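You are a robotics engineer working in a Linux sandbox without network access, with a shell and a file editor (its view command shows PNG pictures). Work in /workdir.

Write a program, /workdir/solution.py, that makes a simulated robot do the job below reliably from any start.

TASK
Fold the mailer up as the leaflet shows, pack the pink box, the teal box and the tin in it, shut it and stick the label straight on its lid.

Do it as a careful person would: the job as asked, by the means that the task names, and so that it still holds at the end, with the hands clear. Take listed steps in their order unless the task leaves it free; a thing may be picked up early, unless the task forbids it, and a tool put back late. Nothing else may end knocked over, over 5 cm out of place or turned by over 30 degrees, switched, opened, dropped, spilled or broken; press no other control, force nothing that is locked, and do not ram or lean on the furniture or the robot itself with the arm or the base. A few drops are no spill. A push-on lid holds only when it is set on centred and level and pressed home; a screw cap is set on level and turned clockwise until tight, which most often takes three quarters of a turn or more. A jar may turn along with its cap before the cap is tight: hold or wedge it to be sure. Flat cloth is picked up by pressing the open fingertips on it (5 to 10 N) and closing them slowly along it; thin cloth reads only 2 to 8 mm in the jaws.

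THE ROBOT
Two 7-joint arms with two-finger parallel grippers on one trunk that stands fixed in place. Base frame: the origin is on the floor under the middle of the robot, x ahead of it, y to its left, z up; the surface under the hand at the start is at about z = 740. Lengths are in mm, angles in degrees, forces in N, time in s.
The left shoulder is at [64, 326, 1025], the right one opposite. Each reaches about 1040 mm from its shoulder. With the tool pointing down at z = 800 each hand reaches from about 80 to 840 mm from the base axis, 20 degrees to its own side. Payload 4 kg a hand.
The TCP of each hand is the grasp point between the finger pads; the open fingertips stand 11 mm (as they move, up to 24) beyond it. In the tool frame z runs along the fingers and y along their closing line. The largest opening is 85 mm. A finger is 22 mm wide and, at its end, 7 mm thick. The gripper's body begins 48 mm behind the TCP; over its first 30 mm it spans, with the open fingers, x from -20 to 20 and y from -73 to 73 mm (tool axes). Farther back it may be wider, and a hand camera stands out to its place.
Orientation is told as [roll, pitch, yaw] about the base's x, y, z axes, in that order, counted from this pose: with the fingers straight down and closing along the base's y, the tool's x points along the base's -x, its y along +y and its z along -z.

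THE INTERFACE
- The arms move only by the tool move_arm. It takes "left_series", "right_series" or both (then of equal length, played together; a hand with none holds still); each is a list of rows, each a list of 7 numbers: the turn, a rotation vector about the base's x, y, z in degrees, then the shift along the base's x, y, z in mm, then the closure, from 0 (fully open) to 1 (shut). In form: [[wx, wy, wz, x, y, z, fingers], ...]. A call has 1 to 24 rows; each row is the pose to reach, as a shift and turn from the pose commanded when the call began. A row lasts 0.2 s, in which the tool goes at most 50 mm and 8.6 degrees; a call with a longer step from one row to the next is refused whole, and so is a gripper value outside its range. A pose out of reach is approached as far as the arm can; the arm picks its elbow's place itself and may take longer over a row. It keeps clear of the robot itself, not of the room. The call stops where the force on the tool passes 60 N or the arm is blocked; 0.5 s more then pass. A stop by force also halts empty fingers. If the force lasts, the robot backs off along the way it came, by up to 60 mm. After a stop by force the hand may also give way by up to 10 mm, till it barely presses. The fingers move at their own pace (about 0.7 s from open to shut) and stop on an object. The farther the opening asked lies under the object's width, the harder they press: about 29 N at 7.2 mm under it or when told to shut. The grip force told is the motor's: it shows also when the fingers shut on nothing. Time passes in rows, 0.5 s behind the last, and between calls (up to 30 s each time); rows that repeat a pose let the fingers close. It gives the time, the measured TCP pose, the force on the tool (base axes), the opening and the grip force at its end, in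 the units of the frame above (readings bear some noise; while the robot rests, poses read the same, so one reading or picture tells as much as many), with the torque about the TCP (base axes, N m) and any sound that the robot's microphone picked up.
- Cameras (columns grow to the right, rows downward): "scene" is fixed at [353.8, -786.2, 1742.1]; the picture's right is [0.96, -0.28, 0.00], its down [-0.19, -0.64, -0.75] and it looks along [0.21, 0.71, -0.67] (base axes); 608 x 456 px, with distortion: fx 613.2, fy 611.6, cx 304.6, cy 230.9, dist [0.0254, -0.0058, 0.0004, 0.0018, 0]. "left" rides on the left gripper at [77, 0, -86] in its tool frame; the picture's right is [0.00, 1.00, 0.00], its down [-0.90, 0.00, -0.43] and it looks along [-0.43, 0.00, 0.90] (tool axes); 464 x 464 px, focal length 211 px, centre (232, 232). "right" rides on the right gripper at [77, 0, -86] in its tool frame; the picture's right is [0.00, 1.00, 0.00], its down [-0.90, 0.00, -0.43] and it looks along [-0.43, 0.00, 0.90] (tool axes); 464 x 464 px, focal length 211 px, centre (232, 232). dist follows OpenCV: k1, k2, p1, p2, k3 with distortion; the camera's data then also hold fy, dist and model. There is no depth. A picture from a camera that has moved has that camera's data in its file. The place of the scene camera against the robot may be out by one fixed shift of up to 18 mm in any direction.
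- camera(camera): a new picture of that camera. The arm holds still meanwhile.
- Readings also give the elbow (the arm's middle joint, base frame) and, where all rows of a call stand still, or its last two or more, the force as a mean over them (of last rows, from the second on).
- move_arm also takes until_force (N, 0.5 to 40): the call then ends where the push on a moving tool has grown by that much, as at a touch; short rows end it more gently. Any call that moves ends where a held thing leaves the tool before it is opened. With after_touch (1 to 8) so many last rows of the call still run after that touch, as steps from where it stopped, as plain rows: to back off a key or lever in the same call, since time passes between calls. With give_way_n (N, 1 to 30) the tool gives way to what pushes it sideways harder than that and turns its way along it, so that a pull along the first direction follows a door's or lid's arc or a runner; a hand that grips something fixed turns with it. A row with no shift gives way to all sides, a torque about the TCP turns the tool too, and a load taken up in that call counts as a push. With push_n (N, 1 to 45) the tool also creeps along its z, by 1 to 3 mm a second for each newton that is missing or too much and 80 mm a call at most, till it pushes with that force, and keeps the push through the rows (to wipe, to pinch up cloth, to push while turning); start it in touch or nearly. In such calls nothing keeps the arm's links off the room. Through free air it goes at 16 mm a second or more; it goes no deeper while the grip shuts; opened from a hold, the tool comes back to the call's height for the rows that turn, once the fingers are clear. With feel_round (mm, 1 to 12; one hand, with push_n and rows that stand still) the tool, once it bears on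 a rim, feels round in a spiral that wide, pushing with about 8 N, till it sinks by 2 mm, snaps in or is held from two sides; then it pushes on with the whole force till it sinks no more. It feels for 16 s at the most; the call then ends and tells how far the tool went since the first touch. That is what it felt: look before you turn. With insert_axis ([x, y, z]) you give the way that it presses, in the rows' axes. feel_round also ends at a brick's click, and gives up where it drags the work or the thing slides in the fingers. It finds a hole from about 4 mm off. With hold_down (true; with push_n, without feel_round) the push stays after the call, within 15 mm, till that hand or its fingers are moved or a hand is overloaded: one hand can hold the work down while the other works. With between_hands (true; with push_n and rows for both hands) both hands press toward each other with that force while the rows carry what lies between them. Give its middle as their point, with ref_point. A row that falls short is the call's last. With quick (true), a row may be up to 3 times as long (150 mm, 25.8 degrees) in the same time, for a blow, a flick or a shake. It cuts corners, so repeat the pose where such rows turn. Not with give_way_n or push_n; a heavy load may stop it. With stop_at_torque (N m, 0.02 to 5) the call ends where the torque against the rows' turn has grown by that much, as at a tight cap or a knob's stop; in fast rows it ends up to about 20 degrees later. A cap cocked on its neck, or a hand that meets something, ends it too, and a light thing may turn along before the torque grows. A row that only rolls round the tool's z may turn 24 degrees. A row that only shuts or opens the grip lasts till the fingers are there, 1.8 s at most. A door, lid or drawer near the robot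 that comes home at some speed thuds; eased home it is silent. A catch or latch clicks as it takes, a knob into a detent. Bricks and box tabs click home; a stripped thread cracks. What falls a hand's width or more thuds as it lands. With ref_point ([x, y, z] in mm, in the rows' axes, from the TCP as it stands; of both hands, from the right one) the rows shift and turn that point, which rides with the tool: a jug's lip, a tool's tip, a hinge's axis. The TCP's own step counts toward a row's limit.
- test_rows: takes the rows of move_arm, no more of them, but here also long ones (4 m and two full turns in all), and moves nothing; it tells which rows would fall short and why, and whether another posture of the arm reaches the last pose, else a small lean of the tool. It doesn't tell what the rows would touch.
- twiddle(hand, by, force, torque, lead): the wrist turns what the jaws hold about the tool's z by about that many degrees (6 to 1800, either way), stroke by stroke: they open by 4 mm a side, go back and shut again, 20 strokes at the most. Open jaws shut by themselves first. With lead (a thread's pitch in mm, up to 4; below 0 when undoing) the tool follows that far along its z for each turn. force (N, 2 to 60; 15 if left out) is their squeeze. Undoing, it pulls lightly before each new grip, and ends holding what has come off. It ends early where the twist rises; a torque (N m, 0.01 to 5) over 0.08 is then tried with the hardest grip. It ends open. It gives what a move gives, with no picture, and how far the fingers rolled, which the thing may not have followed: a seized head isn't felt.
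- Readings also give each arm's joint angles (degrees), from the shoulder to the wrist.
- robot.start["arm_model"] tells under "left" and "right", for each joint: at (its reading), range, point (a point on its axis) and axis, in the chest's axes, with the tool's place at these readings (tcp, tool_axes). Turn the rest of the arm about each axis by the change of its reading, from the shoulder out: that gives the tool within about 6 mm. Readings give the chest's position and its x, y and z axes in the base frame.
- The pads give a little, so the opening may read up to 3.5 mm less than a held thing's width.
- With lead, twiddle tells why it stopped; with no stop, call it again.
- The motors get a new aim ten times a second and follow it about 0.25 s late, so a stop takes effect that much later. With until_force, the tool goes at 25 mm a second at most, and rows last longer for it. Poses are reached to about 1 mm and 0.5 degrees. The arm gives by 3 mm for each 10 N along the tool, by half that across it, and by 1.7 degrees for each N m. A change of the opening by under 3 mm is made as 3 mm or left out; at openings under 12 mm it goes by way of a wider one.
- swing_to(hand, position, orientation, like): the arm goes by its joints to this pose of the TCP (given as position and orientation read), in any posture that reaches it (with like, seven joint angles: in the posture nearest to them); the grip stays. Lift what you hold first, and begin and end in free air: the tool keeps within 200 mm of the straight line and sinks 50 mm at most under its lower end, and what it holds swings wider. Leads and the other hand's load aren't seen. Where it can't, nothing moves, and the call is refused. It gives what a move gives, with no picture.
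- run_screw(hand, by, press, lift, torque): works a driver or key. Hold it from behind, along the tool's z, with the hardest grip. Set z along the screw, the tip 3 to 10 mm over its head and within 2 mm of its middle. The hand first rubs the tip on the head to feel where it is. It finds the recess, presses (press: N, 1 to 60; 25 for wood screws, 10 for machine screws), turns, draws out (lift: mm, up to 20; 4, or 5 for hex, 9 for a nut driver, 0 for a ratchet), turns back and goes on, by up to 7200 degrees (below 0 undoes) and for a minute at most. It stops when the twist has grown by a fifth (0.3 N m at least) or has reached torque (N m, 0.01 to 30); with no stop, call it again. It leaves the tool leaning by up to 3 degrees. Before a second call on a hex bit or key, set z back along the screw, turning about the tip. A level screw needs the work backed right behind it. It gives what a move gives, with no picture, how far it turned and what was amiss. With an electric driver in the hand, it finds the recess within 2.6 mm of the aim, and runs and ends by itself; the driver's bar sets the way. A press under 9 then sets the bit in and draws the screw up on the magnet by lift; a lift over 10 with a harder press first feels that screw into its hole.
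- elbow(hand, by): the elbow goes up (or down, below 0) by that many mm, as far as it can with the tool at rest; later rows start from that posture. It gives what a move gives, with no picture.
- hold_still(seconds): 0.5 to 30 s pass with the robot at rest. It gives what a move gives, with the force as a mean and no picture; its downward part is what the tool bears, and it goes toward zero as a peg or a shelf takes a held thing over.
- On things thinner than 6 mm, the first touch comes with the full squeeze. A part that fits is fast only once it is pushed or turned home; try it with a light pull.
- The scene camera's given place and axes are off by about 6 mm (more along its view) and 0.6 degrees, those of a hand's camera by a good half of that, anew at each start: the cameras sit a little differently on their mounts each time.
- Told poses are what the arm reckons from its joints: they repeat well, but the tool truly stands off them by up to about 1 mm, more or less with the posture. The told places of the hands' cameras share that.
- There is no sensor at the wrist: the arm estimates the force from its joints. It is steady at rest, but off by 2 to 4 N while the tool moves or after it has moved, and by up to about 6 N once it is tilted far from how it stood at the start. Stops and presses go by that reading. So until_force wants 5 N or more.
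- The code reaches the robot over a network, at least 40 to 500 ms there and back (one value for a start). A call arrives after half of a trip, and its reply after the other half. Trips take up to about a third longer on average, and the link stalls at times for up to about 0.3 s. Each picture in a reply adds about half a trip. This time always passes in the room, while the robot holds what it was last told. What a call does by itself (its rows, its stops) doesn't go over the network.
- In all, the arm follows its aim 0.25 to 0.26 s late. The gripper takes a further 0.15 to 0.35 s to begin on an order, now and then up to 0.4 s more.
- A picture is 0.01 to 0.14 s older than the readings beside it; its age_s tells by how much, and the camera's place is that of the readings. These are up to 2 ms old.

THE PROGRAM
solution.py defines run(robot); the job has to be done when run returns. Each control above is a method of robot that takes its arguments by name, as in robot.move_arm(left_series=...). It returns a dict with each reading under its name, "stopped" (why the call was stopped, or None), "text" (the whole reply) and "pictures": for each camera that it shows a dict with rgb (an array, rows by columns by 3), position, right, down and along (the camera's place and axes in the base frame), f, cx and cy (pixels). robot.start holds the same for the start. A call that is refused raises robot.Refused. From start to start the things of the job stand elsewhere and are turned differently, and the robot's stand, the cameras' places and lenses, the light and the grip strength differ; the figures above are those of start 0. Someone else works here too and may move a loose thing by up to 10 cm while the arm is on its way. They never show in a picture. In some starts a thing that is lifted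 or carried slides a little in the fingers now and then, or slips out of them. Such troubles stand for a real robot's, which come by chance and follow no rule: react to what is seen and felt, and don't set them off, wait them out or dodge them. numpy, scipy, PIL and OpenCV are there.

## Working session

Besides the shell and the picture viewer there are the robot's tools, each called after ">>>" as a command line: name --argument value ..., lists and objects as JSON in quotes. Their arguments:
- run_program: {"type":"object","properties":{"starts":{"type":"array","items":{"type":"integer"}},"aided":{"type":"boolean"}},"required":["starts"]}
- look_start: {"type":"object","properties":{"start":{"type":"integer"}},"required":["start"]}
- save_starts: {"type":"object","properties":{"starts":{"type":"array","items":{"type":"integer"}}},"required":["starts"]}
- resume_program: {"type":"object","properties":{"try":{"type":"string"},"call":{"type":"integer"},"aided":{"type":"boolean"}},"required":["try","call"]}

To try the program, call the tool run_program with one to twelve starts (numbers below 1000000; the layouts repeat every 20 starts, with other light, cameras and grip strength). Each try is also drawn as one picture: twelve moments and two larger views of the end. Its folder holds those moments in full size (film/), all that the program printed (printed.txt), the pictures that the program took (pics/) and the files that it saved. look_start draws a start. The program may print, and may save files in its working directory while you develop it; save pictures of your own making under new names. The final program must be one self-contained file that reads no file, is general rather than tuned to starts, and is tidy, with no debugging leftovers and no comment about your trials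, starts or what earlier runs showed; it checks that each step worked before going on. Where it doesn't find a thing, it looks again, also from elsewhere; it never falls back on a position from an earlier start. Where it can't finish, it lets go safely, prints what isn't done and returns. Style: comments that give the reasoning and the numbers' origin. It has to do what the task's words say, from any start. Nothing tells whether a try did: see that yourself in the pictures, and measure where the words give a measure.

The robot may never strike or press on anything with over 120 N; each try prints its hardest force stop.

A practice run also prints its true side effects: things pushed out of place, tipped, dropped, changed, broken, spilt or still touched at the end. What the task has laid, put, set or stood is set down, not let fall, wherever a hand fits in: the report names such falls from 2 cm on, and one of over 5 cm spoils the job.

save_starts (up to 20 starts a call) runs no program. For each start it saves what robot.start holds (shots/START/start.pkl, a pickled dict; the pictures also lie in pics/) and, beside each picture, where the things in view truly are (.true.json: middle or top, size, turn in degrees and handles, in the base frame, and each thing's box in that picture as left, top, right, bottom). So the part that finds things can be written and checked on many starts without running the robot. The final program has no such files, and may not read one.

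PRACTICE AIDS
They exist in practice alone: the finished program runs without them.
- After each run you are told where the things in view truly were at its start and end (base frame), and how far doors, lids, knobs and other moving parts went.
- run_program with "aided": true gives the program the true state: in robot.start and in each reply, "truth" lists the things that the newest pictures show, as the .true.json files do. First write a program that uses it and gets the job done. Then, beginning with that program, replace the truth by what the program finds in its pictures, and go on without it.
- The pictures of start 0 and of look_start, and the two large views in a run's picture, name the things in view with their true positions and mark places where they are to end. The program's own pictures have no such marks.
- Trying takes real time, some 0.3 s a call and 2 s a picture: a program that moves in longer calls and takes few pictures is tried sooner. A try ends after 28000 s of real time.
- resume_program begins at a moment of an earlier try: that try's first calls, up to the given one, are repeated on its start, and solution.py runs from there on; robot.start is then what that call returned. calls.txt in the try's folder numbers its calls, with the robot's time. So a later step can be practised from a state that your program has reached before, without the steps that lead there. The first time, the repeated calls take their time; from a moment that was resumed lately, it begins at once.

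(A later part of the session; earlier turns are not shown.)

>>> run_program --starts '[0,1,2,3,4,5,6,7,12,15]' --aided true

```text
start 0: the program ran to its end; ended at 998 s after 332 calls; force stops 0; side effects: none; picture: runs/060_start0/film.png
truly, at the start (base frame, mm): mailer middle [606.0, 66.0, 741.0], turned -116.0 degrees; pink box middle [514.0, 333.0, 752.0], turned 168.0 degrees; mailer inside top [609.0, 65.0, 743.0], turned -116.0 degrees; teal box middle [752.0, 320.0, 752.0], turned -117.0 degrees; tin middle [744.0, 431.0, 750.0], turned 116.0 degrees; label middle [670.0, -181.0, 816.0], turned -114.0 degrees; mailer left front ear middle [589.0, 198.0, 741.0], turned to -0.0 degrees (shut 90.0, open 0.0); mailer right inner wall middle [530.0, -89.0, 741.0], turned to 0.0 degrees (shut 90.0, open 0.0); mailer right front ear middle [492.0, -2.0, 741.0], turned to -0.0 degrees (shut 90.0, open 0.0); mailer right wall top middle [542.0, -65.0, 741.0], turned to 0.0 degrees (shut 90.0, open 0.0); mailer right outer wall middle [554.0, -40.0, 741.0], turned to -0.0 degrees (shut 90.0, open 0.0); mailer front wall middle [539.0, 98.0, 741.0], turned to 0.0 degrees (shut 90.0, open 0.0); mailer right back ear middle [623.0, -65.0, 741.0], turned to 0.0 degrees (shut 90.0, open 0.0); mailer left wall top middle [669.0, 198.0, 741.0], turned to 0.0 degrees (shut 90.0, open 0.0); mailer left outer wall middle [657.0, 173.0, 741.0], turned to -0.0 degrees (shut 90.0, open 0.0); mailer left inner wall middle [681.0, 222.0, 741.0], turned to 0.0 degrees (shut 90.0, open 0.0)
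truly, at the end (base frame, mm): label middle [568.0, 73.0, 790.0], turned -84.0 degrees; mailer left wall top middle [553.0, 185.0, 790.0], turned to 92.4 degrees (shut 90.0, open 0.0); mailer left outer wall middle [553.0, 188.0, 766.0], turned to 89.4 degrees (shut 90.0, open 0.0); mailer left inner wall middle [553.0, 181.0, 767.0], turned to 86.8 degrees (shut 90.0, open 0.0); mailer left lid wing middle [554.0, 174.0, 771.0], turned to 98.7 degrees (shut 90.0, open 0.0); mailer lid middle [562.0, 95.0, 788.0], turned to 91.5 degrees (shut 90.0, open 0.0); mailer front wall middle [512.0, 91.0, 766.0], turned to 89.2 degrees (shut 90.0, open 0.0); mailer tuck flap middle [515.0, 91.0, 765.0], turned to 88.0 degrees (shut 90.0, open 0.0); label feeder middle [717.0, -203.0, 777.0], turned -113.0 degrees; clear hood middle [583.0, 635.0, 768.0], turned -90.0 degrees; mailer back wall middle [610.0, 100.0, 766.0], turned to 91.3 degrees (shut 90.0, open 0.0); rose gold name plate middle [733.0, 562.0, 760.0], turned -90.0 degrees; mailer right wall top middle [569.0, 5.0, 790.0], turned to 91.9 degrees (shut 90.0, open 0.0)
truly, parts that move: mailer left front ear turns from 90 (shut) to 0 (open) degrees: -0 at the start, -75.2 to 147.7 on the way, 89.4 at the end; mailer right inner wall turns from 90 (shut) to 0 (open) degrees: 0 at the start, 0 to 109 on the way, 87.2 at the end; mailer right front ear turns from 90 (shut) to 0 (open) degrees: -0 at the start, -75 to 150.9 on the way, 89.4 at the end; mailer right wall top turns from 90 (shut) to 0 (open) degrees: 0 at the start, 0 to 98.4 on the way, 91.9 at the end; mailer right outer wall turns from 90 (shut) to 0 (open) degrees: -0 at the start, -0 to 90.5 on the way, 89.4 at the end; mailer front wall turns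 from 90 (shut) to 0 (open) degrees: 0 at the start, -0.1 to 159.7 on the way, 89.2 at the end; mailer right back ear turns from 90 (shut) to 0 (open) degrees: 0 at the start, -76 to 143.7 on the way, 89.4 at the end; mailer left wall top turns from 90 (shut) to 0 (open) degrees: 0 at the start, -0.7 to 98.1 on the way, 92.4 at the end
While trying to pack the tin: stopped in row 6 (left hand): the held thing left the tool; the commanded pose is now the measured one
While trying to pack the tin: stopped in row 5 (left hand): the held thing left the tool; the commanded pose is now the measured one
The mailer is folded, packed, shut and labelled.

start 1: the program ran to its end; ended at 957 s after 364 calls; force stops 0; side effects: rp label is still touched; picture: runs/060_start1/film.png
truly, at the start (base frame, mm): mailer middle [535.0, -51.0, 741.0], turned 49.0 degrees; pink box middle [531.0, 247.0, 752.0], turned -129.0 degrees; mailer inside top [532.0, -48.0, 743.0], turned 49.0 degrees; teal box middle [380.0, 207.0, 752.0], turned 8.0 degrees; tin middle [755.0, 283.0, 750.0], turned -36.0 degrees; label middle [570.0, -342.0, 816.0], turned -90.0 degrees; mailer right lid wing middle [489.0, 121.0, 741.0], turned to 0.0 degrees (shut 90.0, open 0.0); mailer left wall top middle [439.0, -161.0, 741.0], turned to 0.0 degrees (shut 90.0, open 0.0); mailer left inner wall middle [421.0, -181.0, 741.0], turned to 0.0 degrees (shut 90.0, open 0.0); mailer left outer wall middle [457.0, -140.0, 741.0], turned to -0.0 degrees (shut 90.0, open 0.0); mailer left back ear middle [407.0, -87.0, 741.0], turned to 0.0 degrees (shut 90.0, open 0.0); mailer left front ear middle [516.0, -182.0, 741.0], turned to -0.0 degrees (shut 90.0, open 0.0); mailer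 right back ear middle [553.0, 81.0, 741.0], turned to 0.0 degrees (shut 90.0, open 0.0); mailer tuck flap middle [373.0, 91.0, 741.0], turned to -0.0 degrees (shut 90.0, open 0.0); mailer lid middle [424.0, 46.0, 741.0], turned to -0.0 degrees (shut 90.0, open 0.0); mailer left lid wing middle [358.0, -29.0, 741.0], turned to 0.0 degrees (shut 90.0, open 0.0)
truly, at the end (base frame, mm): mailer inside top [597.0, 38.0, 743.0], turned -85.0 degrees; label middle [442.0, 391.0, 992.0], turned 179.0 degrees; label feeder middle [623.0, -342.0, 777.0], turned -91.0 degrees; rose gold name plate middle [583.0, 512.0, 760.0], turned -90.0 degrees; clear hood middle [433.0, 585.0, 768.0], turned -90.0 degrees; mailer left wall top middle [584.0, 127.0, 790.0], turned to 93.2 degrees (shut 90.0, open 0.0); white gold name plate middle [583.0, 560.0, 760.0], turned -90.0 degrees; slotted strip middle [583.0, 560.0, 747.0], turned -90.0 degrees; mailer left outer wall middle [584.0, 131.0, 766.0], turned to 89.4 degrees (shut 90.0, open 0.0); mailer left inner wall middle [584.0, 123.0, 766.0], turned to 86.0 degrees (shut 90.0, open 0.0); mailer left lid wing middle [586.0, 117.0, 771.0], turned to 96.7 degrees (shut 90.0, open 0.0); yellow gold name plate middle [583.0, 608.0, 760.0], turned -90.0 degrees; mailer right wall top middle [601.0, -52.0, 790.0], turned to 93.6 degrees (shut 90.0, open 0.0); mailer lid middle [593.0, 38.0, 788.0], turned to 91.5 degrees (shut 90.0, open 0.0); mailer right outer wall middle [602.0, -56.0, 766.0], turned to 89.4 degrees (shut 90.0, open 0.0); mailer front wall middle [543.0, 33.0, 766.0], turned to 89.3 degrees (shut 90.0, open 0.0)
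truly, parts that move: mailer right lid wing turns from 90 (shut) to 0 (open) degrees: 0 at the start, -0.4 to 172 on the way, 96.8 at the end; mailer left wall top turns from 90 (shut) to 0 (open) degrees: 0 at the start, -0.7 to 98 on the way, 93.2 at the end; mailer left inner wall turns from 90 (shut) to 0 (open) degrees: 0 at the start, 0 to 109.4 on the way, 86 at the end; mailer left outer wall turns from 90 (shut) to 0 (open) degrees: -0 at the start, -1.6 to 90.5 on the way, 89.4 at the end; mailer left back ear turns from 90 (shut) to 0 (open) degrees: 0 at the start, -75.2 to 147.3 on the way, 89.4 at the end; mailer left front ear turns from 90 (shut) to 0 (open) degrees: -0 at the start, -76.7 to 149 on the way, 89.4 at the end; mailer right back ear turns from 90 (shut) to 0 (open) degrees: 0 at the start, -75.1 to 143.1 on the way, 89.4 at the end; mailer tuck flap turns from 90 (shut) to 0 (open) degrees: -0 at the start, -0 to 121.6 on the way, 88 at the end
While trying to move the label: the label is not to be seen
While trying to move the label: the label is not to be seen
Stopped: could not get the label onto the lid. Not done: stick the label on.

start 2: the program ran to its end; ended at 1005 s after 337 calls; force stops 0; side effects: none; picture: runs/060_start2/film.png
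truly, at the start (base frame, mm): mailer middle [622.0, 16.0, 741.0], turned -10.0 degrees; pink box middle [456.0, 276.0, 752.0], turned -67.0 degrees; mailer inside top [623.0, 20.0, 743.0], turned -10.0 degrees; teal box middle [755.0, 316.0, 752.0], turned 1.0 degrees; tin middle [538.0, 311.0, 750.0], turned 107.0 degrees; label middle [543.0, -398.0, 816.0], turned -62.0 degrees; mailer left lid wing middle [549.0, 178.0, 741.0], turned to 0.0 degrees (shut 90.0, open 0.0); clear hood middle [533.0, 535.0, 768.0], turned -90.0 degrees; mailer tuck flap middle [658.0, 228.0, 741.0], turned to -0.0 degrees (shut 90.0, open 0.0); mailer left front ear middle [500.0, -37.0, 741.0], turned to -0.0 degrees (shut 90.0, open 0.0); rose gold name plate middle [683.0, 462.0, 760.0], turned -90.0 degrees; mailer lid middle [647.0, 160.0, 741.0], turned to -0.0 degrees (shut 90.0, open 0.0); mailer left back ear middle [525.0, 106.0, 741.0], turned to 0.0 degrees (shut 90.0, open 0.0); mailer left wall top middle [478.0, 40.0, 741.0], turned to 0.0 degrees (shut 90.0, open 0.0); mailer left inner wall middle [451.0, 45.0, 741.0], turned to 0.0 degrees (shut 90.0, open 0.0); white gold name plate middle [683.0, 510.0, 760.0], turned -90.0 degrees
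truly, at the end (base frame, mm): label middle [589.0, 3.0, 790.0], turned -82.0 degrees; label feeder middle [477.0, -437.0, 777.0], turned -52.0 degrees; clear hood middle [533.0, 535.0, 768.0], turned -90.0 degrees; rose gold name plate middle [683.0, 462.0, 760.0], turned -90.0 degrees; mailer left wall top middle [577.0, 111.0, 790.0], turned to 93.3 degrees (shut 90.0, open 0.0); white gold name plate middle [683.0, 510.0, 760.0], turned -90.0 degrees; mailer left outer wall middle [577.0, 114.0, 766.0], turned to 89.4 degrees (shut 90.0, open 0.0); mailer left inner wall middle [578.0, 107.0, 766.0], turned to 85.8 degrees (shut 90.0, open 0.0); mailer left lid wing middle [579.0, 101.0, 771.0], turned to 97.1 degrees (shut 90.0, open 0.0); slotted strip middle [683.0, 510.0, 747.0], turned -90.0 degrees; yellow gold name plate middle [683.0, 558.0, 760.0], turned -90.0 degrees; mailer right wall top middle [596.0, -68.0, 791.0], turned to 88.1 degrees (shut 90.0, open 0.0); mailer right outer wall middle [596.0, -72.0, 766.0], turned to 89.4 degrees (shut 90.0, open 0.0); mailer right inner wall middle [595.0, -65.0, 767.0], turned to 91.1 degrees (shut 90.0, open 0.0); mailer lid middle [587.0, 21.0, 788.0], turned to 91.5 degrees (shut 90.0, open 0.0); mailer front wall middle [537.0, 16.0, 766.0], turned to 89.2 degrees (shut 90.0, open 0.0)
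truly, parts that move: mailer left lid wing turns from 90 (shut) to 0 (open) degrees: 0 at the start, -1.3 to 172 on the way, 97.1 at the end; mailer tuck flap turns from 90 (shut) to 0 (open) degrees: -0 at the start, -0 to 118 on the way, 88 at the end; mailer left front ear turns from 90 (shut) to 0 (open) degrees: -0 at the start, -75.9 to 148.8 on the way, 89.4 at the end; mailer lid turns from 90 (shut) to 0 (open) degrees: -0 at the start, -1.3 to 91.5 on the way, 91.5 at the end; mailer left back ear turns from 90 (shut) to 0 (open) degrees: 0 at the start, -76 to 146.2 on the way, 89.4 at the end; mailer left wall top turns from 90 (shut) to 0 (open) degrees: 0 at the start, -0.6 to 98.2 on the way, 93.3 at the end; mailer left inner wall turns from 90 (shut) to 0 (open) degrees: 0 at the start, 0 to 110.2 on the way, 85.8 at the end; mailer front wall turns from 90 (shut) to 0 (open) degrees: 0 at the start, 0 to 159.9 on the way, 89.2 at the end
While trying to drag the mailer: the right arm cannot reach
While trying to pack the tin: stopped in row 5 (left hand): the held thing left the tool; the commanded pose is now the measured one
The mailer is folded, packed, shut and labelled.

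start 3: the program ran to its end; ended at 610 s after 224 calls; force stops 0; side effects: none; picture: runs/060_start3/film.png
truly, at the start (base frame, mm): mailer middle [622.0, -18.0, 741.0], turned -62.0 degrees; pink box middle [637.0, 343.0, 752.0], turned -137.0 degrees; mailer inside top [625.0, -16.0, 743.0], turned -62.0 degrees; teal box middle [595.0, 220.0, 752.0], turned 83.0 degrees; tin middle [772.0, 206.0, 750.0], turned -139.0 degrees; label middle [684.0, -298.0, 816.0], turned -76.0 degrees; mailer left inner wall middle [539.0, 135.0, 741.0], turned to 0.0 degrees (shut 90.0, open 0.0); mailer left wall top middle [552.0, 111.0, 741.0], turned to -0.0 degrees (shut 90.0, open 0.0); mailer left outer wall middle [566.0, 86.0, 741.0], turned to -0.0 degrees (shut 90.0, open 0.0); mailer left back ear middle [633.0, 115.0, 741.0], turned to 0.0 degrees (shut 90.0, open 0.0); mailer left front ear middle [505.0, 46.0, 741.0], turned to -0.0 degrees (shut 90.0, open 0.0); mailer left lid wing middle [704.0, 140.0, 741.0], turned to 0.0 degrees (shut 90.0, open 0.0); mailer front wall middle [557.0, -53.0, 741.0], turned to 0.0 degrees (shut 90.0, open 0.0); mailer right front ear middle [610.0, -150.0, 741.0], turned to -0.0 degrees (shut 90.0, open 0.0); mailer back wall middle [687.0, 18.0, 741.0], turned to -0.0 degrees (shut 90.0, open 0.0); mailer right outer wall middle [678.0, -121.0, 741.0], turned to -0.0 degrees (shut 90.0, open 0.0)
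truly, at the end (base frame, mm): mailer middle [575.0, 72.0, 741.0], turned -86.0 degrees; pink box middle [639.0, 404.0, 752.0], turned -138.0 degrees; mailer inside top [579.0, 72.0, 743.0], turned -86.0 degrees; teal box middle [759.0, 316.0, 752.0], turned 82.0 degrees; tin middle [773.0, 405.0, 750.0], turned -138.0 degrees; label middle [684.0, -298.0, 816.0], turned -76.0 degrees; mailer left lid wing middle [618.0, 174.0, 839.0], turned to 0.0 degrees (shut 90.0, open 0.0); mailer left wall top middle [568.0, 162.0, 790.0], turned to 93.6 degrees (shut 90.0, open 0.0); mailer left front ear middle [540.0, 159.0, 765.0], turned to 89.4 degrees (shut 90.0, open 0.0); mailer left outer wall middle [568.0, 165.0, 766.0], turned to 89.4 degrees (shut 90.0, open 0.0); mailer tuck flap middle [625.0, 75.0, 907.0], turned to 0.4 degrees (shut 90.0, open 0.0); mailer left inner wall middle [569.0, 158.0, 766.0], turned to 85.5 degrees (shut 90.0, open 0.0); mailer left back ear middle [597.0, 163.0, 765.0], turned to 89.4 degrees (shut 90.0, open 0.0); mailer lid middle [625.0, 75.0, 838.0], turned to 0.4 degrees (shut 90.0, open 0.0); label feeder middle [735.0, -285.0, 777.0], turned -76.0 degrees; clear hood middle [633.0, 585.0, 768.0], turned -90.0 degrees
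truly, parts that move: mailer left inner wall turns from 90 (shut) to 0 (open) degrees: 0 at the start, -0.1 to 108.9 on the way, 85.5 at the end; mailer left wall top turns from 90 (shut) to 0 (open) degrees: -0 at the start, -0.6 to 95.9 on the way, 93.6 at the end; mailer left outer wall turns from 90 (shut) to 0 (open) degrees: -0 at the start, -0.1 to 90.5 on the way, 89.4 at the end; mailer left back ear turns from 90 (shut) to 0 (open) degrees: 0 at the start, -72.3 to 142.2 on the way, 89.4 at the end; mailer left front ear turns from 90 (shut) to 0 (open) degrees: -0 at the start, -76.3 to 147.5 on the way, 89.4 at the end; mailer left lid wing turns from 90 (shut) to 0 (open) degrees: 0 at the start, 0 to 0.1 on the way, 0 at the end; mailer front wall turns from 90 (shut) to 0 (open) degrees: 0 at the start, -1 to 160 on the way, 90.1 at the end; mailer right front ear turns from 90 (shut) to 0 (open) degrees: -0 at the start, -76.2 to 150.3 on the way, 89.4 at the end
While trying to pack the pink box: a pose was out of reach
Stopped: a pose was out of reach. Not done: pack the things, shut the lid, stick the label on.

start 4: the program ran to its end; ended at 150 s after 61 calls; force stops 0; side effects: none; picture: runs/060_start4/film.png
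truly, at the start (base frame, mm): mailer middle [565.0, -38.0, 741.0], turned -178.0 degrees; pink box middle [448.0, 281.0, 752.0], turned 91.0 degrees; mailer inside top [565.0, -42.0, 743.0], turned -178.0 degrees; teal box middle [720.0, 140.0, 752.0], turned 52.0 degrees; tin middle [565.0, 289.0, 750.0], turned 179.0 degrees; label middle [569.0, -350.0, 816.0], turned -126.0 degrees; rose gold name plate middle [683.0, 412.0, 760.0], turned -90.0 degrees; clear hood middle [533.0, 485.0, 768.0], turned -90.0 degrees; white gold name plate middle [683.0, 460.0, 760.0], turned -90.0 degrees; slotted strip middle [683.0, 460.0, 747.0], turned -90.0 degrees; mailer right back ear middle [456.0, -114.0, 741.0], turned to 0.0 degrees (shut 90.0, open 0.0); mailer right lid wing middle [470.0, -189.0, 741.0], turned to 0.0 degrees (shut 90.0, open 0.0); mailer right outer wall middle [447.0, -42.0, 741.0], turned to -0.0 degrees (shut 90.0, open 0.0); mailer right wall top middle [419.0, -43.0, 741.0], turned to -0.0 degrees (shut 90.0, open 0.0); mailer right inner wall middle [392.0, -44.0, 741.0], turned to -0.0 degrees (shut 90.0, open 0.0); yellow gold name plate middle [683.0, 508.0, 760.0], turned -90.0 degrees
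truly, at the end (base frame, mm): mailer middle [565.0, -38.0, 741.0], turned -178.0 degrees; pink box middle [437.0, 335.0, 752.0], turned 92.0 degrees; mailer inside top [565.0, -42.0, 743.0], turned -178.0 degrees; teal box middle [765.0, 244.0, 752.0], turned 51.0 degrees; tin middle [629.0, 334.0, 750.0], turned 179.0 degrees; label middle [569.0, -350.0, 816.0], turned -126.0 degrees; label feeder middle [613.0, -380.0, 777.0], turned -126.0 degrees; clear hood middle [533.0, 485.0, 768.0], turned -90.0 degrees; mailer tuck flap middle [572.0, -253.0, 741.0], turned to -0.0 degrees (shut 90.0, open 0.0); mailer right lid wing middle [470.0, -189.0, 741.0], turned to 0.0 degrees (shut 90.0, open 0.0); rose gold name plate middle [683.0, 412.0, 760.0], turned -90.0 degrees; mailer lid middle [570.0, -184.0, 741.0], turned to -0.0 degrees (shut 90.0, open 0.0); white gold name plate middle [683.0, 460.0, 760.0], turned -90.0 degrees; slotted strip middle [683.0, 460.0, 747.0], turned -90.0 degrees; yellow gold name plate middle [683.0, 508.0, 760.0], turned -90.0 degrees; mailer right back ear middle [456.0, -114.0, 741.0], turned to 0.0 degrees (shut 90.0, open 0.0)
truly, parts that move: mailer right back ear turns from 90 (shut) to 0 (open) degrees: 0 at the start, 0 to 0 on the way, 0 at the end; mailer right lid wing turns from 90 (shut) to 0 (open) degrees: 0 at the start, 0 to 0 on the way, 0 at the end; mailer right outer wall turns from 90 (shut) to 0 (open) degrees: -0 at the start, -0 to -0 on the way, -0 at the end; mailer right wall top turns from 90 (shut) to 0 (open) degrees: -0 at the start, -0 to -0 on the way, -0 at the end; mailer right inner wall turns from 90 (shut) to 0 (open) degrees: -0 at the start, -0 to -0 on the way, -0 at the end; mailer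 back wall turns from 90 (shut) to 0 (open) degrees: -0 at the start, -0 to -0 on the way, -0 at the end; mailer lid turns from 90 (shut) to 0 (open) degrees: -0 at the start, -0 to -0 on the way, -0 at the end; mailer right front ear turns from 90 (shut) to 0 (open) degrees: -0 at the start, -0 to -0 on the way, -0 at the end
Stopped: no ear of the blank can be reached. Not done: lay the blank out, raise the back wall, raise the front wall, close the sides, pack the things, shut the lid, stick the label on.

start 5: the program ran to its end; ended at 970 s after 396 calls; force stops 0; side effects: none; picture: runs/060_start5/film.png
truly, at the start (base frame, mm): mailer middle [597.0, 107.0, 741.0], turned -145.0 degrees; pink box middle [592.0, 330.0, 752.0], turned -145.0 degrees; mailer inside top [599.0, 104.0, 743.0], turned -145.0 degrees; teal box middle [666.0, 384.0, 752.0], turned -28.0 degrees; tin middle [482.0, 245.0, 750.0], turned 82.0 degrees; label middle [529.0, -360.0, 816.0], turned -113.0 degrees; clear hood middle [533.0, 535.0, 768.0], turned -90.0 degrees; mailer right inner wall middle [456.0, 7.0, 741.0], turned to 0.0 degrees (shut 90.0, open 0.0); mailer right wall top middle [478.0, 23.0, 741.0], turned to 0.0 degrees (shut 90.0, open 0.0); mailer right outer wall middle [501.0, 39.0, 741.0], turned to -0.0 degrees (shut 90.0, open 0.0); mailer right front ear middle [464.0, 102.0, 741.0], turned to -0.0 degrees (shut 90.0, open 0.0); mailer right back ear middle [548.0, -16.0, 741.0], turned to 0.0 degrees (shut 90.0, open 0.0); rose gold name plate middle [683.0, 462.0, 760.0], turned -90.0 degrees; mailer right lid wing middle [601.0, -70.0, 741.0], turned to 0.0 degrees (shut 90.0, open 0.0); mailer front wall middle [554.0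, 167.0, 741.0], turned to 0.0 degrees (shut 90.0, open 0.0); mailer left front ear middle [646.0, 231.0, 741.0], turned to -0.0 degrees (shut 90.0, open 0.0)
truly, at the end (base frame, mm): mailer inside top [587.0, 12.0, 743.0], turned -86.0 degrees; label middle [518.0, 182.0, 740.0], turned 6.0 degrees; label feeder middle [570.0, -374.0, 777.0], turned -113.0 degrees; clear hood middle [533.0, 535.0, 768.0], turned -90.0 degrees; rose gold name plate middle [683.0, 462.0, 760.0], turned -90.0 degrees; mailer left wall top middle [577.0, 101.0, 790.0], turned to 91.6 degrees (shut 90.0, open 0.0); mailer left outer wall middle [576.0, 105.0, 766.0], turned to 89.4 degrees (shut 90.0, open 0.0); slotted strip middle [683.0, 510.0, 747.0], turned -90.0 degrees; mailer left lid wing middle [578.0, 91.0, 771.0], turned to 96.7 degrees (shut 90.0, open 0.0); mailer right wall top middle [590.0, -79.0, 790.0], turned to 92.8 degrees (shut 90.0, open 0.0); mailer right outer wall middle [590.0, -82.0, 766.0], turned to 89.4 degrees (shut 90.0, open 0.0); mailer right inner wall middle [589.0, -75.0, 766.0], turned to 86.4 degrees (shut 90.0, open 0.0); mailer right lid wing middle [589.0, -68.0, 771.0], turned to 97.2 degrees (shut 90.0, open 0.0); mailer lid middle [584.0, 11.0, 788.0], turned to 91.5 degrees (shut 90.0, open 0.0)
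truly, parts that move: mailer right inner wall turns from 90 (shut) to 0 (open) degrees: 0 at the start, 0 to 109.1 on the way, 86.4 at the end; mailer right wall top turns from 90 (shut) to 0 (open) degrees: 0 at the start, 0 to 98.4 on the way, 92.8 at the end; mailer right outer wall turns from 90 (shut) to 0 (open) degrees: -0 at the start, -0 to 90.5 on the way, 89.4 at the end; mailer right front ear turns from 90 (shut) to 0 (open) degrees: -0 at the start, -76 to 149.8 on the way, 89.4 at the end; mailer right back ear turns from 90 (shut) to 0 (open) degrees: 0 at the start, -76.1 to 148.1 on the way, 89.4 at the end; mailer right lid wing turns from 90 (shut) to 0 (open) degrees: 0 at the start, -0.1 to 172 on the way, 97.2 at the end; mailer front wall turns from 90 (shut) to 0 (open) degrees: 0 at the start, 0 to 160 on the way, 89.3 at the end; mailer left front ear turns from 90 (shut) to 0 (open) degrees: -0 at the start, -76.1 to 148 on the way, 89.4 at the end
While trying to move the pink box aside: a pose was out of reach
While trying to move the pink box aside: a pose was out of reach
While trying to move the pink box aside: stopped in row 1 (left hand): the held thing left the tool; the commanded pose is now the measured one
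While trying to move the tin aside: the left hand missed the tin (its jaws read 30.5 mm)
While trying to drag the mailer: a pose was out of reach
While trying to move the label: the label is not to be seen
While trying to move the label: the label is not to be seen
Stopped: could not get the label onto the lid. Not done: stick the label on.

start 6: the program ran to its end; ended at 865 s after 331 calls; force stops 0; side effects: none; picture: runs/060_start6/film.png
truly, at the start (base frame, mm): mailer middle [663.0, 52.0, 741.0], turned 107.0 degrees; pink box middle [662.0, 356.0, 752.0], turned -25.0 degrees; mailer inside top [659.0, 51.0, 743.0], turned 107.0 degrees; teal box middle [792.0, 213.0, 752.0], turned 173.0 degrees; tin middle [535.0, 251.0, 750.0], turned 46.0 degrees; label middle [730.0, -201.0, 816.0], turned -99.0 degrees; mailer left lid wing middle [551.0, -86.0, 741.0], turned to 0.0 degrees (shut 90.0, open 0.0); mailer tuck flap middle [457.0, -11.0, 741.0], turned to -0.0 degrees (shut 90.0, open 0.0); mailer lid middle [523.0, 9.0, 741.0], turned to -0.0 degrees (shut 90.0, open 0.0); mailer left back ear middle [626.0, -75.0, 741.0], turned to 0.0 degrees (shut 90.0, open 0.0); mailer right inner wall middle [612.0, 217.0, 741.0], turned to 0.0 degrees (shut 90.0, open 0.0); mailer back wall middle [592.0, 30.0, 741.0], turned to -0.0 degrees (shut 90.0, open 0.0); mailer right back ear middle [561.0, 137.0, 741.0], turned to 0.0 degrees (shut 90.0, open 0.0); mailer right wall top middle [620.0, 192.0, 741.0], turned to 0.0 degrees (shut 90.0, open 0.0); mailer right lid wing middle [493.0, 104.0, 741.0], turned to 0.0 degrees (shut 90.0, open 0.0); mailer right outer wall middle [628.0, 165.0, 741.0], turned to -0.0 degrees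 (shut 90.0, open 0.0)
truly, at the end (base frame, mm): label middle [583.0, 7.0, 790.0], turned -87.0 degrees; mailer left wall top middle [570.0, 117.0, 790.0], turned to 93.7 degrees (shut 90.0, open 0.0); clear hood middle [583.0, 585.0, 768.0], turned -90.0 degrees; mailer left outer wall middle [570.0, 120.0, 766.0], turned to 89.4 degrees (shut 90.0, open 0.0); mailer left inner wall middle [570.0, 113.0, 766.0], turned to 85.5 degrees (shut 90.0, open 0.0); mailer left lid wing middle [571.0, 107.0, 771.0], turned to 96.8 degrees (shut 90.0, open 0.0); mailer right wall top middle [583.0, -63.0, 790.0], turned to 93.8 degrees (shut 90.0, open 0.0); rose gold name plate middle [733.0, 512.0, 760.0], turned -90.0 degrees; mailer right outer wall middle [583.0, -66.0, 766.0], turned to 89.4 degrees (shut 90.0, open 0.0); mailer right inner wall middle [582.0, -59.0, 766.0], turned to 85.4 degrees (shut 90.0, open 0.0); mailer right lid wing middle [582.0, -53.0, 771.0], turned to 96.9 degrees (shut 90.0, open 0.0); mailer lid middle [577.0, 27.0, 788.0], turned to 91.5 degrees (shut 90.0, open 0.0); white gold name plate middle [733.0, 560.0, 760.0], turned -90.0 degrees; mailer front wall middle [527.0, 24.0, 766.0], turned to 89.2 degrees (shut 90.0, open 0.0); label feeder middle [782.0, -209.0, 777.0], turned -99.0 degrees; mailer tuck flap middle [530.0, 24.0, 765.0], turned to 88.0 degrees (shut 90.0, open 0.0)
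truly, parts that move: mailer left lid wing turns from 90 (shut) to 0 (open) degrees: 0 at the start, -0.4 to 172 on the way, 96.8 at the end; mailer tuck flap turns from 90 (shut) to 0 (open) degrees: -0 at the start, -0 to 124.2 on the way, 88 at the end; mailer lid turns from 90 (shut) to 0 (open) degrees: -0 at the start, -1.1 to 91.5 on the way, 91.5 at the end; mailer left back ear turns from 90 (shut) to 0 (open) degrees: 0 at the start, -76.7 to 146.6 on the way, 89.4 at the end; mailer right inner wall turns from 90 (shut) to 0 (open) degrees: 0 at the start, 0 to 108.7 on the way, 85.4 at the end; mailer back wall turns from 90 (shut) to 0 (open) degrees: -0 at the start, -0 to 162 on the way, 91.3 at the end; mailer right back ear turns from 90 (shut) to 0 (open) degrees: 0 at the start, -76.8 to 144 on the way, 89.4 at the end; mailer right wall top turns from 90 (shut) to 0 (open) degrees: 0 at the start, 0 to 98.3 on the way, 93.8 at the end
While trying to move the tin aside: stopped in row 4 (left hand): the held thing left the tool; the commanded pose is now the measured one
The mailer is folded, packed, shut and labelled.

start 7: the program ran to its end; ended at 962 s after 350 calls; force stops 0; side effects: none; picture: runs/060_start7/film.png
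truly, at the start (base frame, mm): mailer middle [628.0, -142.0, 741.0], turned 118.0 degrees; pink box middle [622.0, 131.0, 752.0], turned -48.0 degrees; mailer inside top [625.0, -144.0, 743.0], turned 118.0 degrees; teal box middle [519.0, 205.0, 752.0], turned -46.0 degrees; tin middle [549.0, 333.0, 750.0], turned -123.0 degrees; label middle [683.0, -405.0, 816.0], turned -104.0 degrees; mailer lid middle [499.0, -211.0, 741.0], turned to -0.0 degrees (shut 90.0, open 0.0); mailer back wall middle [563.0, -177.0, 741.0], turned to -0.0 degrees (shut 90.0, open 0.0); mailer left lid wing middle [545.0, -299.0, 741.0], turned to 0.0 degrees (shut 90.0, open 0.0); mailer left back ear middle [617.0, -274.0, 741.0], turned to 0.0 degrees (shut 90.0, open 0.0); mailer tuck flap middle [438.0, -243.0, 741.0], turned to -0.0 degrees (shut 90.0, open 0.0); mailer right lid wing middle [451.0, -123.0, 741.0], turned to 0.0 degrees (shut 90.0, open 0.0); mailer left outer wall middle [684.0, -246.0, 741.0], turned to -0.0 degrees (shut 90.0, open 0.0); mailer right back ear middle [512.0, -78.0, 741.0], turned to 0.0 degrees (shut 90.0, open 0.0); mailer left wall top middle [697.0, -270.0, 741.0], turned to -0.0 degrees (shut 90.0, open 0.0); mailer left inner wall middle [710.0, -294.0, 741.0], turned to 0.0 degrees (shut 90.0, open 0.0)
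truly, at the end (base frame, mm): label middle [587.0, -11.0, 790.0], turned -87.0 degrees; clear hood middle [583.0, 535.0, 768.0], turned -90.0 degrees; mailer left wall top middle [575.0, 104.0, 791.0], turned to 90.3 degrees (shut 90.0, open 0.0); label feeder middle [731.0, -418.0, 777.0], turned -102.0 degrees; mailer left outer wall middle [575.0, 107.0, 766.0], turned to 89.4 degrees (shut 90.0, open 0.0); mailer left lid wing middle [577.0, 94.0, 771.0], turned to 97.1 degrees (shut 90.0, open 0.0); mailer right wall top middle [588.0, -76.0, 790.0], turned to 93.6 degrees (shut 90.0, open 0.0); mailer right outer wall middle [588.0, -79.0, 766.0], turned to 89.4 degrees (shut 90.0, open 0.0); mailer right inner wall middle [588.0, -72.0, 766.0], turned to 85.6 degrees (shut 90.0, open 0.0); mailer right lid wing middle [588.0, -66.0, 771.0], turned to 97.6 degrees (shut 90.0, open 0.0); mailer lid middle [582.0, 14.0, 788.0], turned to 91.5 degrees (shut 90.0, open 0.0); mailer front wall middle [532.0, 10.0, 766.0], turned to 89.2 degrees (shut 90.0, open 0.0)
truly, parts that move: mailer lid turns from 90 (shut) to 0 (open) degrees: -0 at the start, -1 to 91.5 on the way, 91.5 at the end; mailer back wall turns from 90 (shut) to 0 (open) degrees: -0 at the start, -0 to 162 on the way, 91.3 at the end; mailer left lid wing turns from 90 (shut) to 0 (open) degrees: 0 at the start, 0 to 172 on the way, 97.1 at the end; mailer left back ear turns from 90 (shut) to 0 (open) degrees: 0 at the start, -76.7 to 143.7 on the way, 89.4 at the end; mailer tuck flap turns from 90 (shut) to 0 (open) degrees: -0 at the start, -0 to 119.6 on the way, 88 at the end; mailer right lid wing turns from 90 (shut) to 0 (open) degrees: 0 at the start, -0.6 to 172 on the way, 97.6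 at the end; mailer left outer wall turns from 90 (shut) to 0 (open) degrees: -0 at the start, -0.1 to 90.5 on the way, 89.4 at the end; mailer right back ear turns from 90 (shut) to 0 (open) degrees: 0 at the start, -76.7 to 144.6 on the way, 89.4 at the end
While trying to drag the mailer: the left hand missed the ear (its jaws read 0.0 mm)
While trying to drag the mailer: the left hand missed the ear (its jaws read 0.0 mm)
The mailer is folded, packed, shut and labelled.

start 12: the program ran to its end; ended at 873 s after 324 calls; force stops 0; side effects: none; picture: runs/060_start12/film.png
truly, at the start (base frame, mm): mailer middle [585.0, 36.0, 741.0], turned -120.0 degrees; pink box middle [586.0, 280.0, 752.0], turned 144.0 degrees; mailer inside top [588.0, 34.0, 743.0], turned -120.0 degrees; teal box middle [764.0, 126.0, 752.0], turned -19.0 degrees; tin middle [584.0, 374.0, 750.0], turned -92.0 degrees; label middle [476.0, -314.0, 816.0], turned -121.0 degrees; mailer right inner wall middle [497.0, -113.0, 741.0], turned to 0.0 degrees (shut 90.0, open 0.0); label feeder middle [521.0, -341.0, 777.0], turned -121.0 degrees; mailer right wall top middle [511.0, -90.0, 741.0], turned to 0.0 degrees (shut 90.0, open 0.0); mailer right back ear middle [591.0, -97.0, 741.0], turned to 0.0 degrees (shut 90.0, open 0.0); mailer right outer wall middle [525.0, -66.0, 741.0], turned to -0.0 degrees (shut 90.0, open 0.0); mailer right lid wing middle [661.0, -124.0, 741.0], turned to 0.0 degrees (shut 90.0, open 0.0); mailer right front ear middle [466.0, -23.0, 741.0], turned to -0.0 degrees (shut 90.0, open 0.0); mailer left front ear middle [578.0, 168.0, 741.0], turned to -0.0 degrees (shut 90.0, open 0.0); mailer back wall middle [649.0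, -2.0, 741.0], turned to -0.0 degrees (shut 90.0, open 0.0); mailer front wall middle [521.0, 73.0, 741.0], turned to 0.0 degrees (shut 90.0, open 0.0)
truly, at the end (base frame, mm): label middle [592.0, 33.0, 790.0], turned -87.0 degrees; label feeder middle [520.0, -341.0, 777.0], turned -121.0 degrees; mailer left wall top middle [579.0, 149.0, 791.0], turned to 89.0 degrees (shut 90.0, open 0.0); clear hood middle [533.0, 585.0, 768.0], turned -90.0 degrees; mailer left outer wall middle [579.0, 152.0, 766.0], turned to 89.4 degrees (shut 90.0, open 0.0); mailer left lid wing middle [580.0, 139.0, 771.0], turned to 97.3 degrees (shut 90.0, open 0.0); rose gold name plate middle [683.0, 512.0, 760.0], turned -90.0 degrees; white gold name plate middle [683.0, 560.0, 760.0], turned -90.0 degrees; mailer lid middle [587.0, 59.0, 788.0], turned to 91.5 degrees (shut 90.0, open 0.0); slotted strip middle [683.0, 560.0, 747.0], turned -90.0 degrees; mailer front wall middle [537.0, 55.0, 766.0], turned to 89.2 degrees (shut 90.0, open 0.0); mailer tuck flap middle [540.0, 55.0, 765.0], turned to 88.0 degrees (shut 90.0, open 0.0); mailer right wall top middle [594.0, -31.0, 790.0], turned to 92.9 degrees (shut 90.0, open 0.0); yellow gold name plate middle [683.0, 608.0, 760.0], turned -90.0 degrees; mailer back wall middle [635.0, 63.0, 766.0], turned to 91.3 degrees (shut 90.0, open 0.0); mailer right outer wall middle [594.0, -34.0, 766.0], turned to 89.4 degrees (shut 90.0, open 0.0)
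truly, parts that move: mailer right inner wall turns from 90 (shut) to 0 (open) degrees: 0 at the start, 0 to 108.9 on the way, 86.2 at the end; mailer right wall top turns from 90 (shut) to 0 (open) degrees: 0 at the start, 0 to 98.4 on the way, 92.9 at the end; mailer right back ear turns from 90 (shut) to 0 (open) degrees: 0 at the start, -77 to 147.2 on the way, 89.4 at the end; mailer right outer wall turns from 90 (shut) to 0 (open) degrees: -0 at the start, -0 to 90.5 on the way, 89.4 at the end; mailer right lid wing turns from 90 (shut) to 0 (open) degrees: 0 at the start, -0.4 to 172 on the way, 97.7 at the end; mailer right front ear turns from 90 (shut) to 0 (open) degrees: -0 at the start, -76.6 to 150.5 on the way, 89.4 at the end; mailer left front ear turns from 90 (shut) to 0 (open) degrees: -0 at the start, -76.7 to 145.4 on the way, 89.4 at the end; mailer back wall turns from 90 (shut) to 0 (open) degrees: -0 at the start, -0 to 162.1 on the way, 91.3 at the end
While trying to pack the pink box: the left hand missed the pink box (its jaws read 29.9 mm)
The mailer is folded, packed, shut and labelled.

start 15: the program ran to its end; ended at 882 s after 316 calls; force stops 0; side effects: none; picture: runs/060_start15/film.png
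truly, at the start (base frame, mm): mailer middle [579.0, -150.0, 741.0], turned -108.0 degrees; pink box middle [760.0, 70.0, 752.0], turned -58.0 degrees; mailer inside top [583.0, -152.0, 743.0], turned -108.0 degrees; teal box middle [834.0, 167.0, 752.0], turned 173.0 degrees; tin middle [669.0, 129.0, 750.0], turned 115.0 degrees; label middle [773.0, -397.0, 816.0], turned -120.0 degrees; mailer right front ear middle [475.0, -233.0, 741.0], turned to -0.0 degrees (shut 90.0, open 0.0); mailer right outer wall middle [542.0, -262.0, 741.0], turned to -0.0 degrees (shut 90.0, open 0.0); mailer right wall top middle [533.0, -289.0, 741.0], turned to 0.0 degrees (shut 90.0, open 0.0); mailer right inner wall middle [525.0, -315.0, 741.0], turned to 0.0 degrees (shut 90.0, open 0.0); mailer front wall middle [509.0, -127.0, 741.0], turned to 0.0 degrees (shut 90.0, open 0.0); mailer right back ear middle [613.0, -279.0, 741.0], turned to 0.0 degrees (shut 90.0, open 0.0); mailer left front ear middle [545.0, -22.0, 741.0], turned to -0.0 degrees (shut 90.0, open 0.0); mailer left inner wall middle [633.0, 14.0, 741.0], turned to 0.0 degrees (shut 90.0, open 0.0); mailer back wall middle [650.0, -174.0, 741.0], turned to -0.0 degrees (shut 90.0, open 0.0); mailer left wall top middle [625.0, -12.0, 741.0], turned to 0.0 degrees (shut 90.0, open 0.0)
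truly, at the end (base frame, mm): label middle [592.0, -24.0, 790.0], turned -88.0 degrees; clear hood middle [583.0, 485.0, 768.0], turned -90.0 degrees; mailer right wall top middle [590.0, -92.0, 790.0], turned to 92.6 degrees (shut 90.0, open 0.0); mailer left wall top middle [583.0, 88.0, 791.0], turned to 89.5 degrees (shut 90.0, open 0.0); rose gold name plate middle [733.0, 412.0, 760.0], turned -90.0 degrees; white gold name plate middle [733.0, 460.0, 760.0], turned -90.0 degrees; mailer right outer wall middle [590.0, -95.0, 766.0], turned to 89.4 degrees (shut 90.0, open 0.0); mailer left outer wall middle [583.0, 92.0, 766.0], turned to 89.4 degrees (shut 90.0, open 0.0); mailer right inner wall middle [590.0, -88.0, 766.0], turned to 86.6 degrees (shut 90.0, open 0.0); mailer left inner wall middle [583.0, 84.0, 767.0], turned to 89.7 degrees (shut 90.0, open 0.0); mailer right lid wing middle [590.0, -82.0, 771.0], turned to 96.9 degrees (shut 90.0, open 0.0); slotted strip middle [733.0, 460.0, 747.0], turned -90.0 degrees; mailer left lid wing middle [584.0, 78.0, 771.0], turned to 97.0 degrees (shut 90.0, open 0.0); yellow gold name plate middle [733.0, 508.0, 760.0], turned -90.0 degrees; label feeder middle [816.0, -423.0, 777.0], turned -119.0 degrees; wooden knob middle [738.0, 580.0, 752.0], turned -90.0 degrees
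truly, parts that move: mailer right front ear turns from 90 (shut) to 0 (open) degrees: -0 at the start, -76.1 to 152.2 on the way, 89.4 at the end; mailer right outer wall turns from 90 (shut) to 0 (open) degrees: -0 at the start, -0 to 90.5 on the way, 89.4 at the end; mailer right wall top turns from 90 (shut) to 0 (open) degrees: 0 at the start, 0 to 98.4 on the way, 92.6 at the end; mailer right inner wall turns from 90 (shut) to 0 (open) degrees: 0 at the start, 0 to 109 on the way, 86.6 at the end; mailer front wall turns from 90 (shut) to 0 (open) degrees: 0 at the start, -0.1 to 160 on the way, 89.3 at the end; mailer right back ear turns from 90 (shut) to 0 (open) degrees: 0 at the start, -76.9 to 146.9 on the way, 89.4 at the end; mailer left front ear turns from 90 (shut) to 0 (open) degrees: -0 at the start, -76.3 to 145.7 on the way, 89.4 at the end; mailer left inner wall turns from 90 (shut) to 0 (open) degrees: 0 at the start, 0 to 109.6 on the way, 89.7 at the end
The mailer is folded, packed, shut and labelled.
```

```bash
cd /workdir; python3 sm.py 060
```

```text
[060_start0] DONE ['end 332 998.3'] minq=0.68 maxerr=1.9 sw=17 clicks=2 [' on lid 568,73,-84 err -1.1,-1.8,-0.2 tilt 3 ( ([24. , 3.5, 0. ]),  (0.7))']
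    ear left (-1,1,1) 6/6 | ear left (-1,-1,1) 2/2 | stop #221 stopped in row 6 (left hand): the held thing left the tool; the commanded pose is now the measured one [] | !! While trying to pack the tin: stopped in row 6 (left hand): the held thing left the tool; the commanded pose is now the measured one | AGAIN pack the tin #226 | stop #232 stopped in row 5 (left hand): the held thing left the tool; the commanded pose is now the measured one [] | !! While trying to pack the tin: stopped in row 5 (left hand): the held thing left the tool; the commanded pose is now the measured one | AGAIN pack the tin #237 | label grip right (15, 1) | in hand [4.6 2.  0. ] -1.9 0.65
[060_start1] FAIL ['end 364 956.9'] minq=0.63 maxerr=3.1 sw=13 clicks=2 [' on lid None None']
    stop #43 stopped in row 1 (left hand): the force on the tool changed by as much as was asked; the commanded pose now lies on the row's line, as far al | ear right (-1,1,1) 34/34 | ear left (-1,-1,1) 7/7 | look #202 t=592 q=0.77 575,43,-85 err 3.1,1.1,-0.1  row=91(89) rwt=90(94) riw=90(85) | label grip left (15, -1) | in hand [-7.5  0.5  0. ] 8.4 0.65 | AGAIN move the label #309 | !! While trying to move the label: the label is not to be seen | AGAIN move the label #334 | !! While trying to move the label: the label is not to be seen | !! Stopped: could not get the label onto the lid. Not done: stick the label on.
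[060_start2] DONE ['end 337 1004.6'] minq=0.7 maxerr=3.5 sw=15 clicks=2 [' on lid 589,3,-82 err 0.5,0.4,0.5 tilt 3 ( ([17.9, -1.9, 0. ]),  (2.5))']
    label #19 543,-398,-62 err 0.7,-3.9,0.1 | stop #31 stopped in row 1 (left hand): the force on the tool changed by as much as was asked; the commanded pose now lies on the row's line, as far al | ear left (-1,1,1) 17/17 | !! While trying to drag the mailer: the right arm cannot reach | ear left (-1,1,1) 17/17 | ear left (-1,-1,1) 4/4 | stop #232 stopped in row 5 (left hand): the held thing left the tool; the commanded pose is now the measured one [] | !! While trying to pack the tin: stopped in row 5 (left hand): the held thing left the tool; the commanded pose is now the measured one | AGAIN pack the tin #237 | AGAIN shut the lid #291 | label grip right (-15, 1) | in hand [ 3.7 -4.5  0. ] -4.7 0.79 | look #336 t=1000 q=0.80 586,21,-84 err 3.5,0.4,0.0
[060_start3] FAIL ['end 224 610.1'] minq=0.69 maxerr=1.7 sw=13 clicks=2 []
    ear left (-1,1,1) 6/6 | ear left (-1,-1,1) 3/3 | stop #211 None ['left hand out of reach, approached as far as the arm can: row 7 (row 7: joint 6, 7 at its end (1 is at the shoulder); short by 18.0 m | !! While trying to pack the pink box: a pose was out of reach | stop #213 None ['left hand out of reach, approached as far as the arm can: row 2 (row 2: joint 6, 7 at its end (1 is at the shoulder); short by 9.0 mm | stop #214 None ['left hand out of reach, approached as far as the arm can: row 2 (row 2: joint 6, 7 at its end (1 is at the shoulder); short by 13.0 m | stop #215 None ['left hand out of reach, approached as far as the arm can: row 1 (row 1: joint 6, 7 at its end (1 is at the shoulder); short by 12.0 m | !! Stopped: a pose was out of reach. Not done: pack the things, shut the lid, stick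 the label on. | stop #217 None ['left hand out of reach, approached as far as the arm can: row 2 (row 2: joint 6, 7 at its end (1 is at the shoulder); short by 17.0 m | stop #218 None ['left hand out of reach, approached as far as the arm can: row 1 (row 1: joint 6, 7 at its end (1 is at the shoulder); short by 9.0 mm
[060_start4] FAIL ['end 61 149.9'] minq=0 maxerr=0 sw=6 clicks=0 []
    stop #31 stopped in row 1 (left hand): the force on the tool changed by as much as was asked; the commanded pose now lies on the row's line, as far al | !! Stopped: no ear of the blank can be reached. Not done: lay the blank out, raise the back wall, raise the front wall, close the sides, pack the thin
[060_start5] FAIL ['end 396 970.2'] minq=0.71 maxerr=2.4 sw=18 clicks=2 [' on lid None None']
    pink box #29 592,330,-145 err 2.2,3.7,2.6 | stop #30 None ['left hand out of reach, approached as far as the arm can: row 7 (row 7: joint 6, 7 at its end (1 is at the shoulder); short by 5.0 mm  | !! While trying to move the pink box aside: a pose was out of reach | stop #32 None ['left hand out of reach, approached as far as the arm can: row 3 (row 3: joint 6, 7 at its end (1 is at the shoulder); short by 17.0 mm | stop #33 None ['left hand out of reach, approached as far as the arm can: row 1 (row 1: joint 6, 7 at its end (1 is at the shoulder); short by 9.0 mm  | AGAIN move the pink box aside #35 | stop #36 None ['left hand out of reach, approached as far as the arm can: row 1 (row 1: joint 6, 7 at its end (1 is at the shoulder); short by 12.0 mm | !! While trying to move the pink box aside: a pose was out of reach | stop #38 None ['left hand out of reach, approached as far as the arm can: row 2 (row 2: joint 6, 7 at its end (1 is at the shoulder); short by 17.0 mm | stop #39 None ['left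 hand out of reach, approached as far as the arm can: row 1 (row 1: joint 6, 7 at its end (1 is at the shoulder); short by 9.0 mm  | AGAIN move the pink box aside #41 | pink box #48 592,330,-145 err 2.4,3.5,2.1 | stop #53 stopped in row 1 (left hand): the held thing left the tool; the commanded pose is now the measured one [] | !! While trying to move the pink box aside: stopped in row 1 (left hand): the held thing left the tool; the commanded pose is now the measured one | pink box #60 571,342,-143 err 2.3,3.4,2.0 | !! While trying to move the tin aside: the left hand missed the tin (its jaws read 30.5 mm) | ear left (-1,-1,1) 11/11 | stop #81 None ['right hand out of reach, approached as far as the arm can: row 1 (row 1: the arm would meet the other arm; short by 13.0 mm and 0.0 de | !! While trying to drag the mailer: a pose was out of reach | ear left (-1,-1,1) 11/11 | ear left (-1,-1,1) 4/4 | label grip left (15, -1) | in hand [-10.1  -0.9   0. ] 8.3 0.67 | AGAIN move the label #339 | !! While trying to move the label: the label is not to be seen | AGAIN move the label #366 | !! While trying to move the label: the label is not to be seen | !! Stopped: could not get the label onto the lid. Not done: stick the label on.
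[060_start6] DONE ['end 331 864.8'] minq=0.67 maxerr=2.0 sw=19 clicks=2 [' on lid 583,7,-87 err -0.9,-0.3,1.1 tilt 3 ( ([21.4, 4. , 0. ]),  (-0.0))']
    stop #38 stopped in row 4 (left hand): the held thing left the tool; the commanded pose is now the measured one [] | !! While trying to move the tin aside: stopped in row 4 (left hand): the held thing left the tool; the commanded pose is now the measured one | AGAIN move the tin aside #43 | ear left (1,1,1) 33/33 | ear left (-1,-1,1) 4/4 | label grip right (15, 1) | in hand [ 2.1 -0.6  0. ] -2.7 0.68
[060_start7] DONE ['end 350 962.1'] minq=0.74 maxerr=3.0 sw=12 clicks=2 [' on lid 587,-11,-87 err -1.7,-0.7,0.6 tilt 3 ( ([25.7, 1. , 0. ]),  (-0.5))']
    ear left (1,1,1) 31/31 | !! While trying to drag the mailer: the left hand missed the ear (its jaws read 0.0 mm) | ear left (1,1,1) 31/31 | !! While trying to drag the mailer: the left hand missed the ear (its jaws read 0.0 mm) | ear left (1,1,1) 31/31 | ear left (-1,-1,1) 3/3 | label grip right (15, 1) | in hand [5.1 2.6 0. ] -1.9 0.67
[060_start12] DONE ['end 323 872.9'] minq=0.69 maxerr=2.8 sw=18 clicks=2 [' on lid 592,33,-87 err -0.6,-0.4,0.7 tilt 3 ( ([26.8, 1.3, 0. ]),  (-1.2))']
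    ear left (-1,1,1) 7/7 | ear left (-1,-1,1) 4/4 | !! While trying to pack the pink box: the left hand missed the pink box (its jaws read 29.9 mm) | AGAIN pack the pink box #206 | refused swing_to it found no way there; nothing moved | label grip right (15, 1) | in hand [ 7.9 -0.1  0. ] -5.4 0.71
[060_start15] DONE ['end 316 881.9'] minq=0.72 maxerr=2.3 sw=15 clicks=2 [' on lid 592,-24,-88 err -1.4,-0.2,-0.1 tilt 3 ( ([23.7, 2.6, 0. ]),  (-0.2))']
    ear left (-1,-1,1) 11/11 | ear left (-1,-1,1) 3/3 | label grip right (15, 1) | in hand [4.7 2.2 0. ] -1.5 0.67
```

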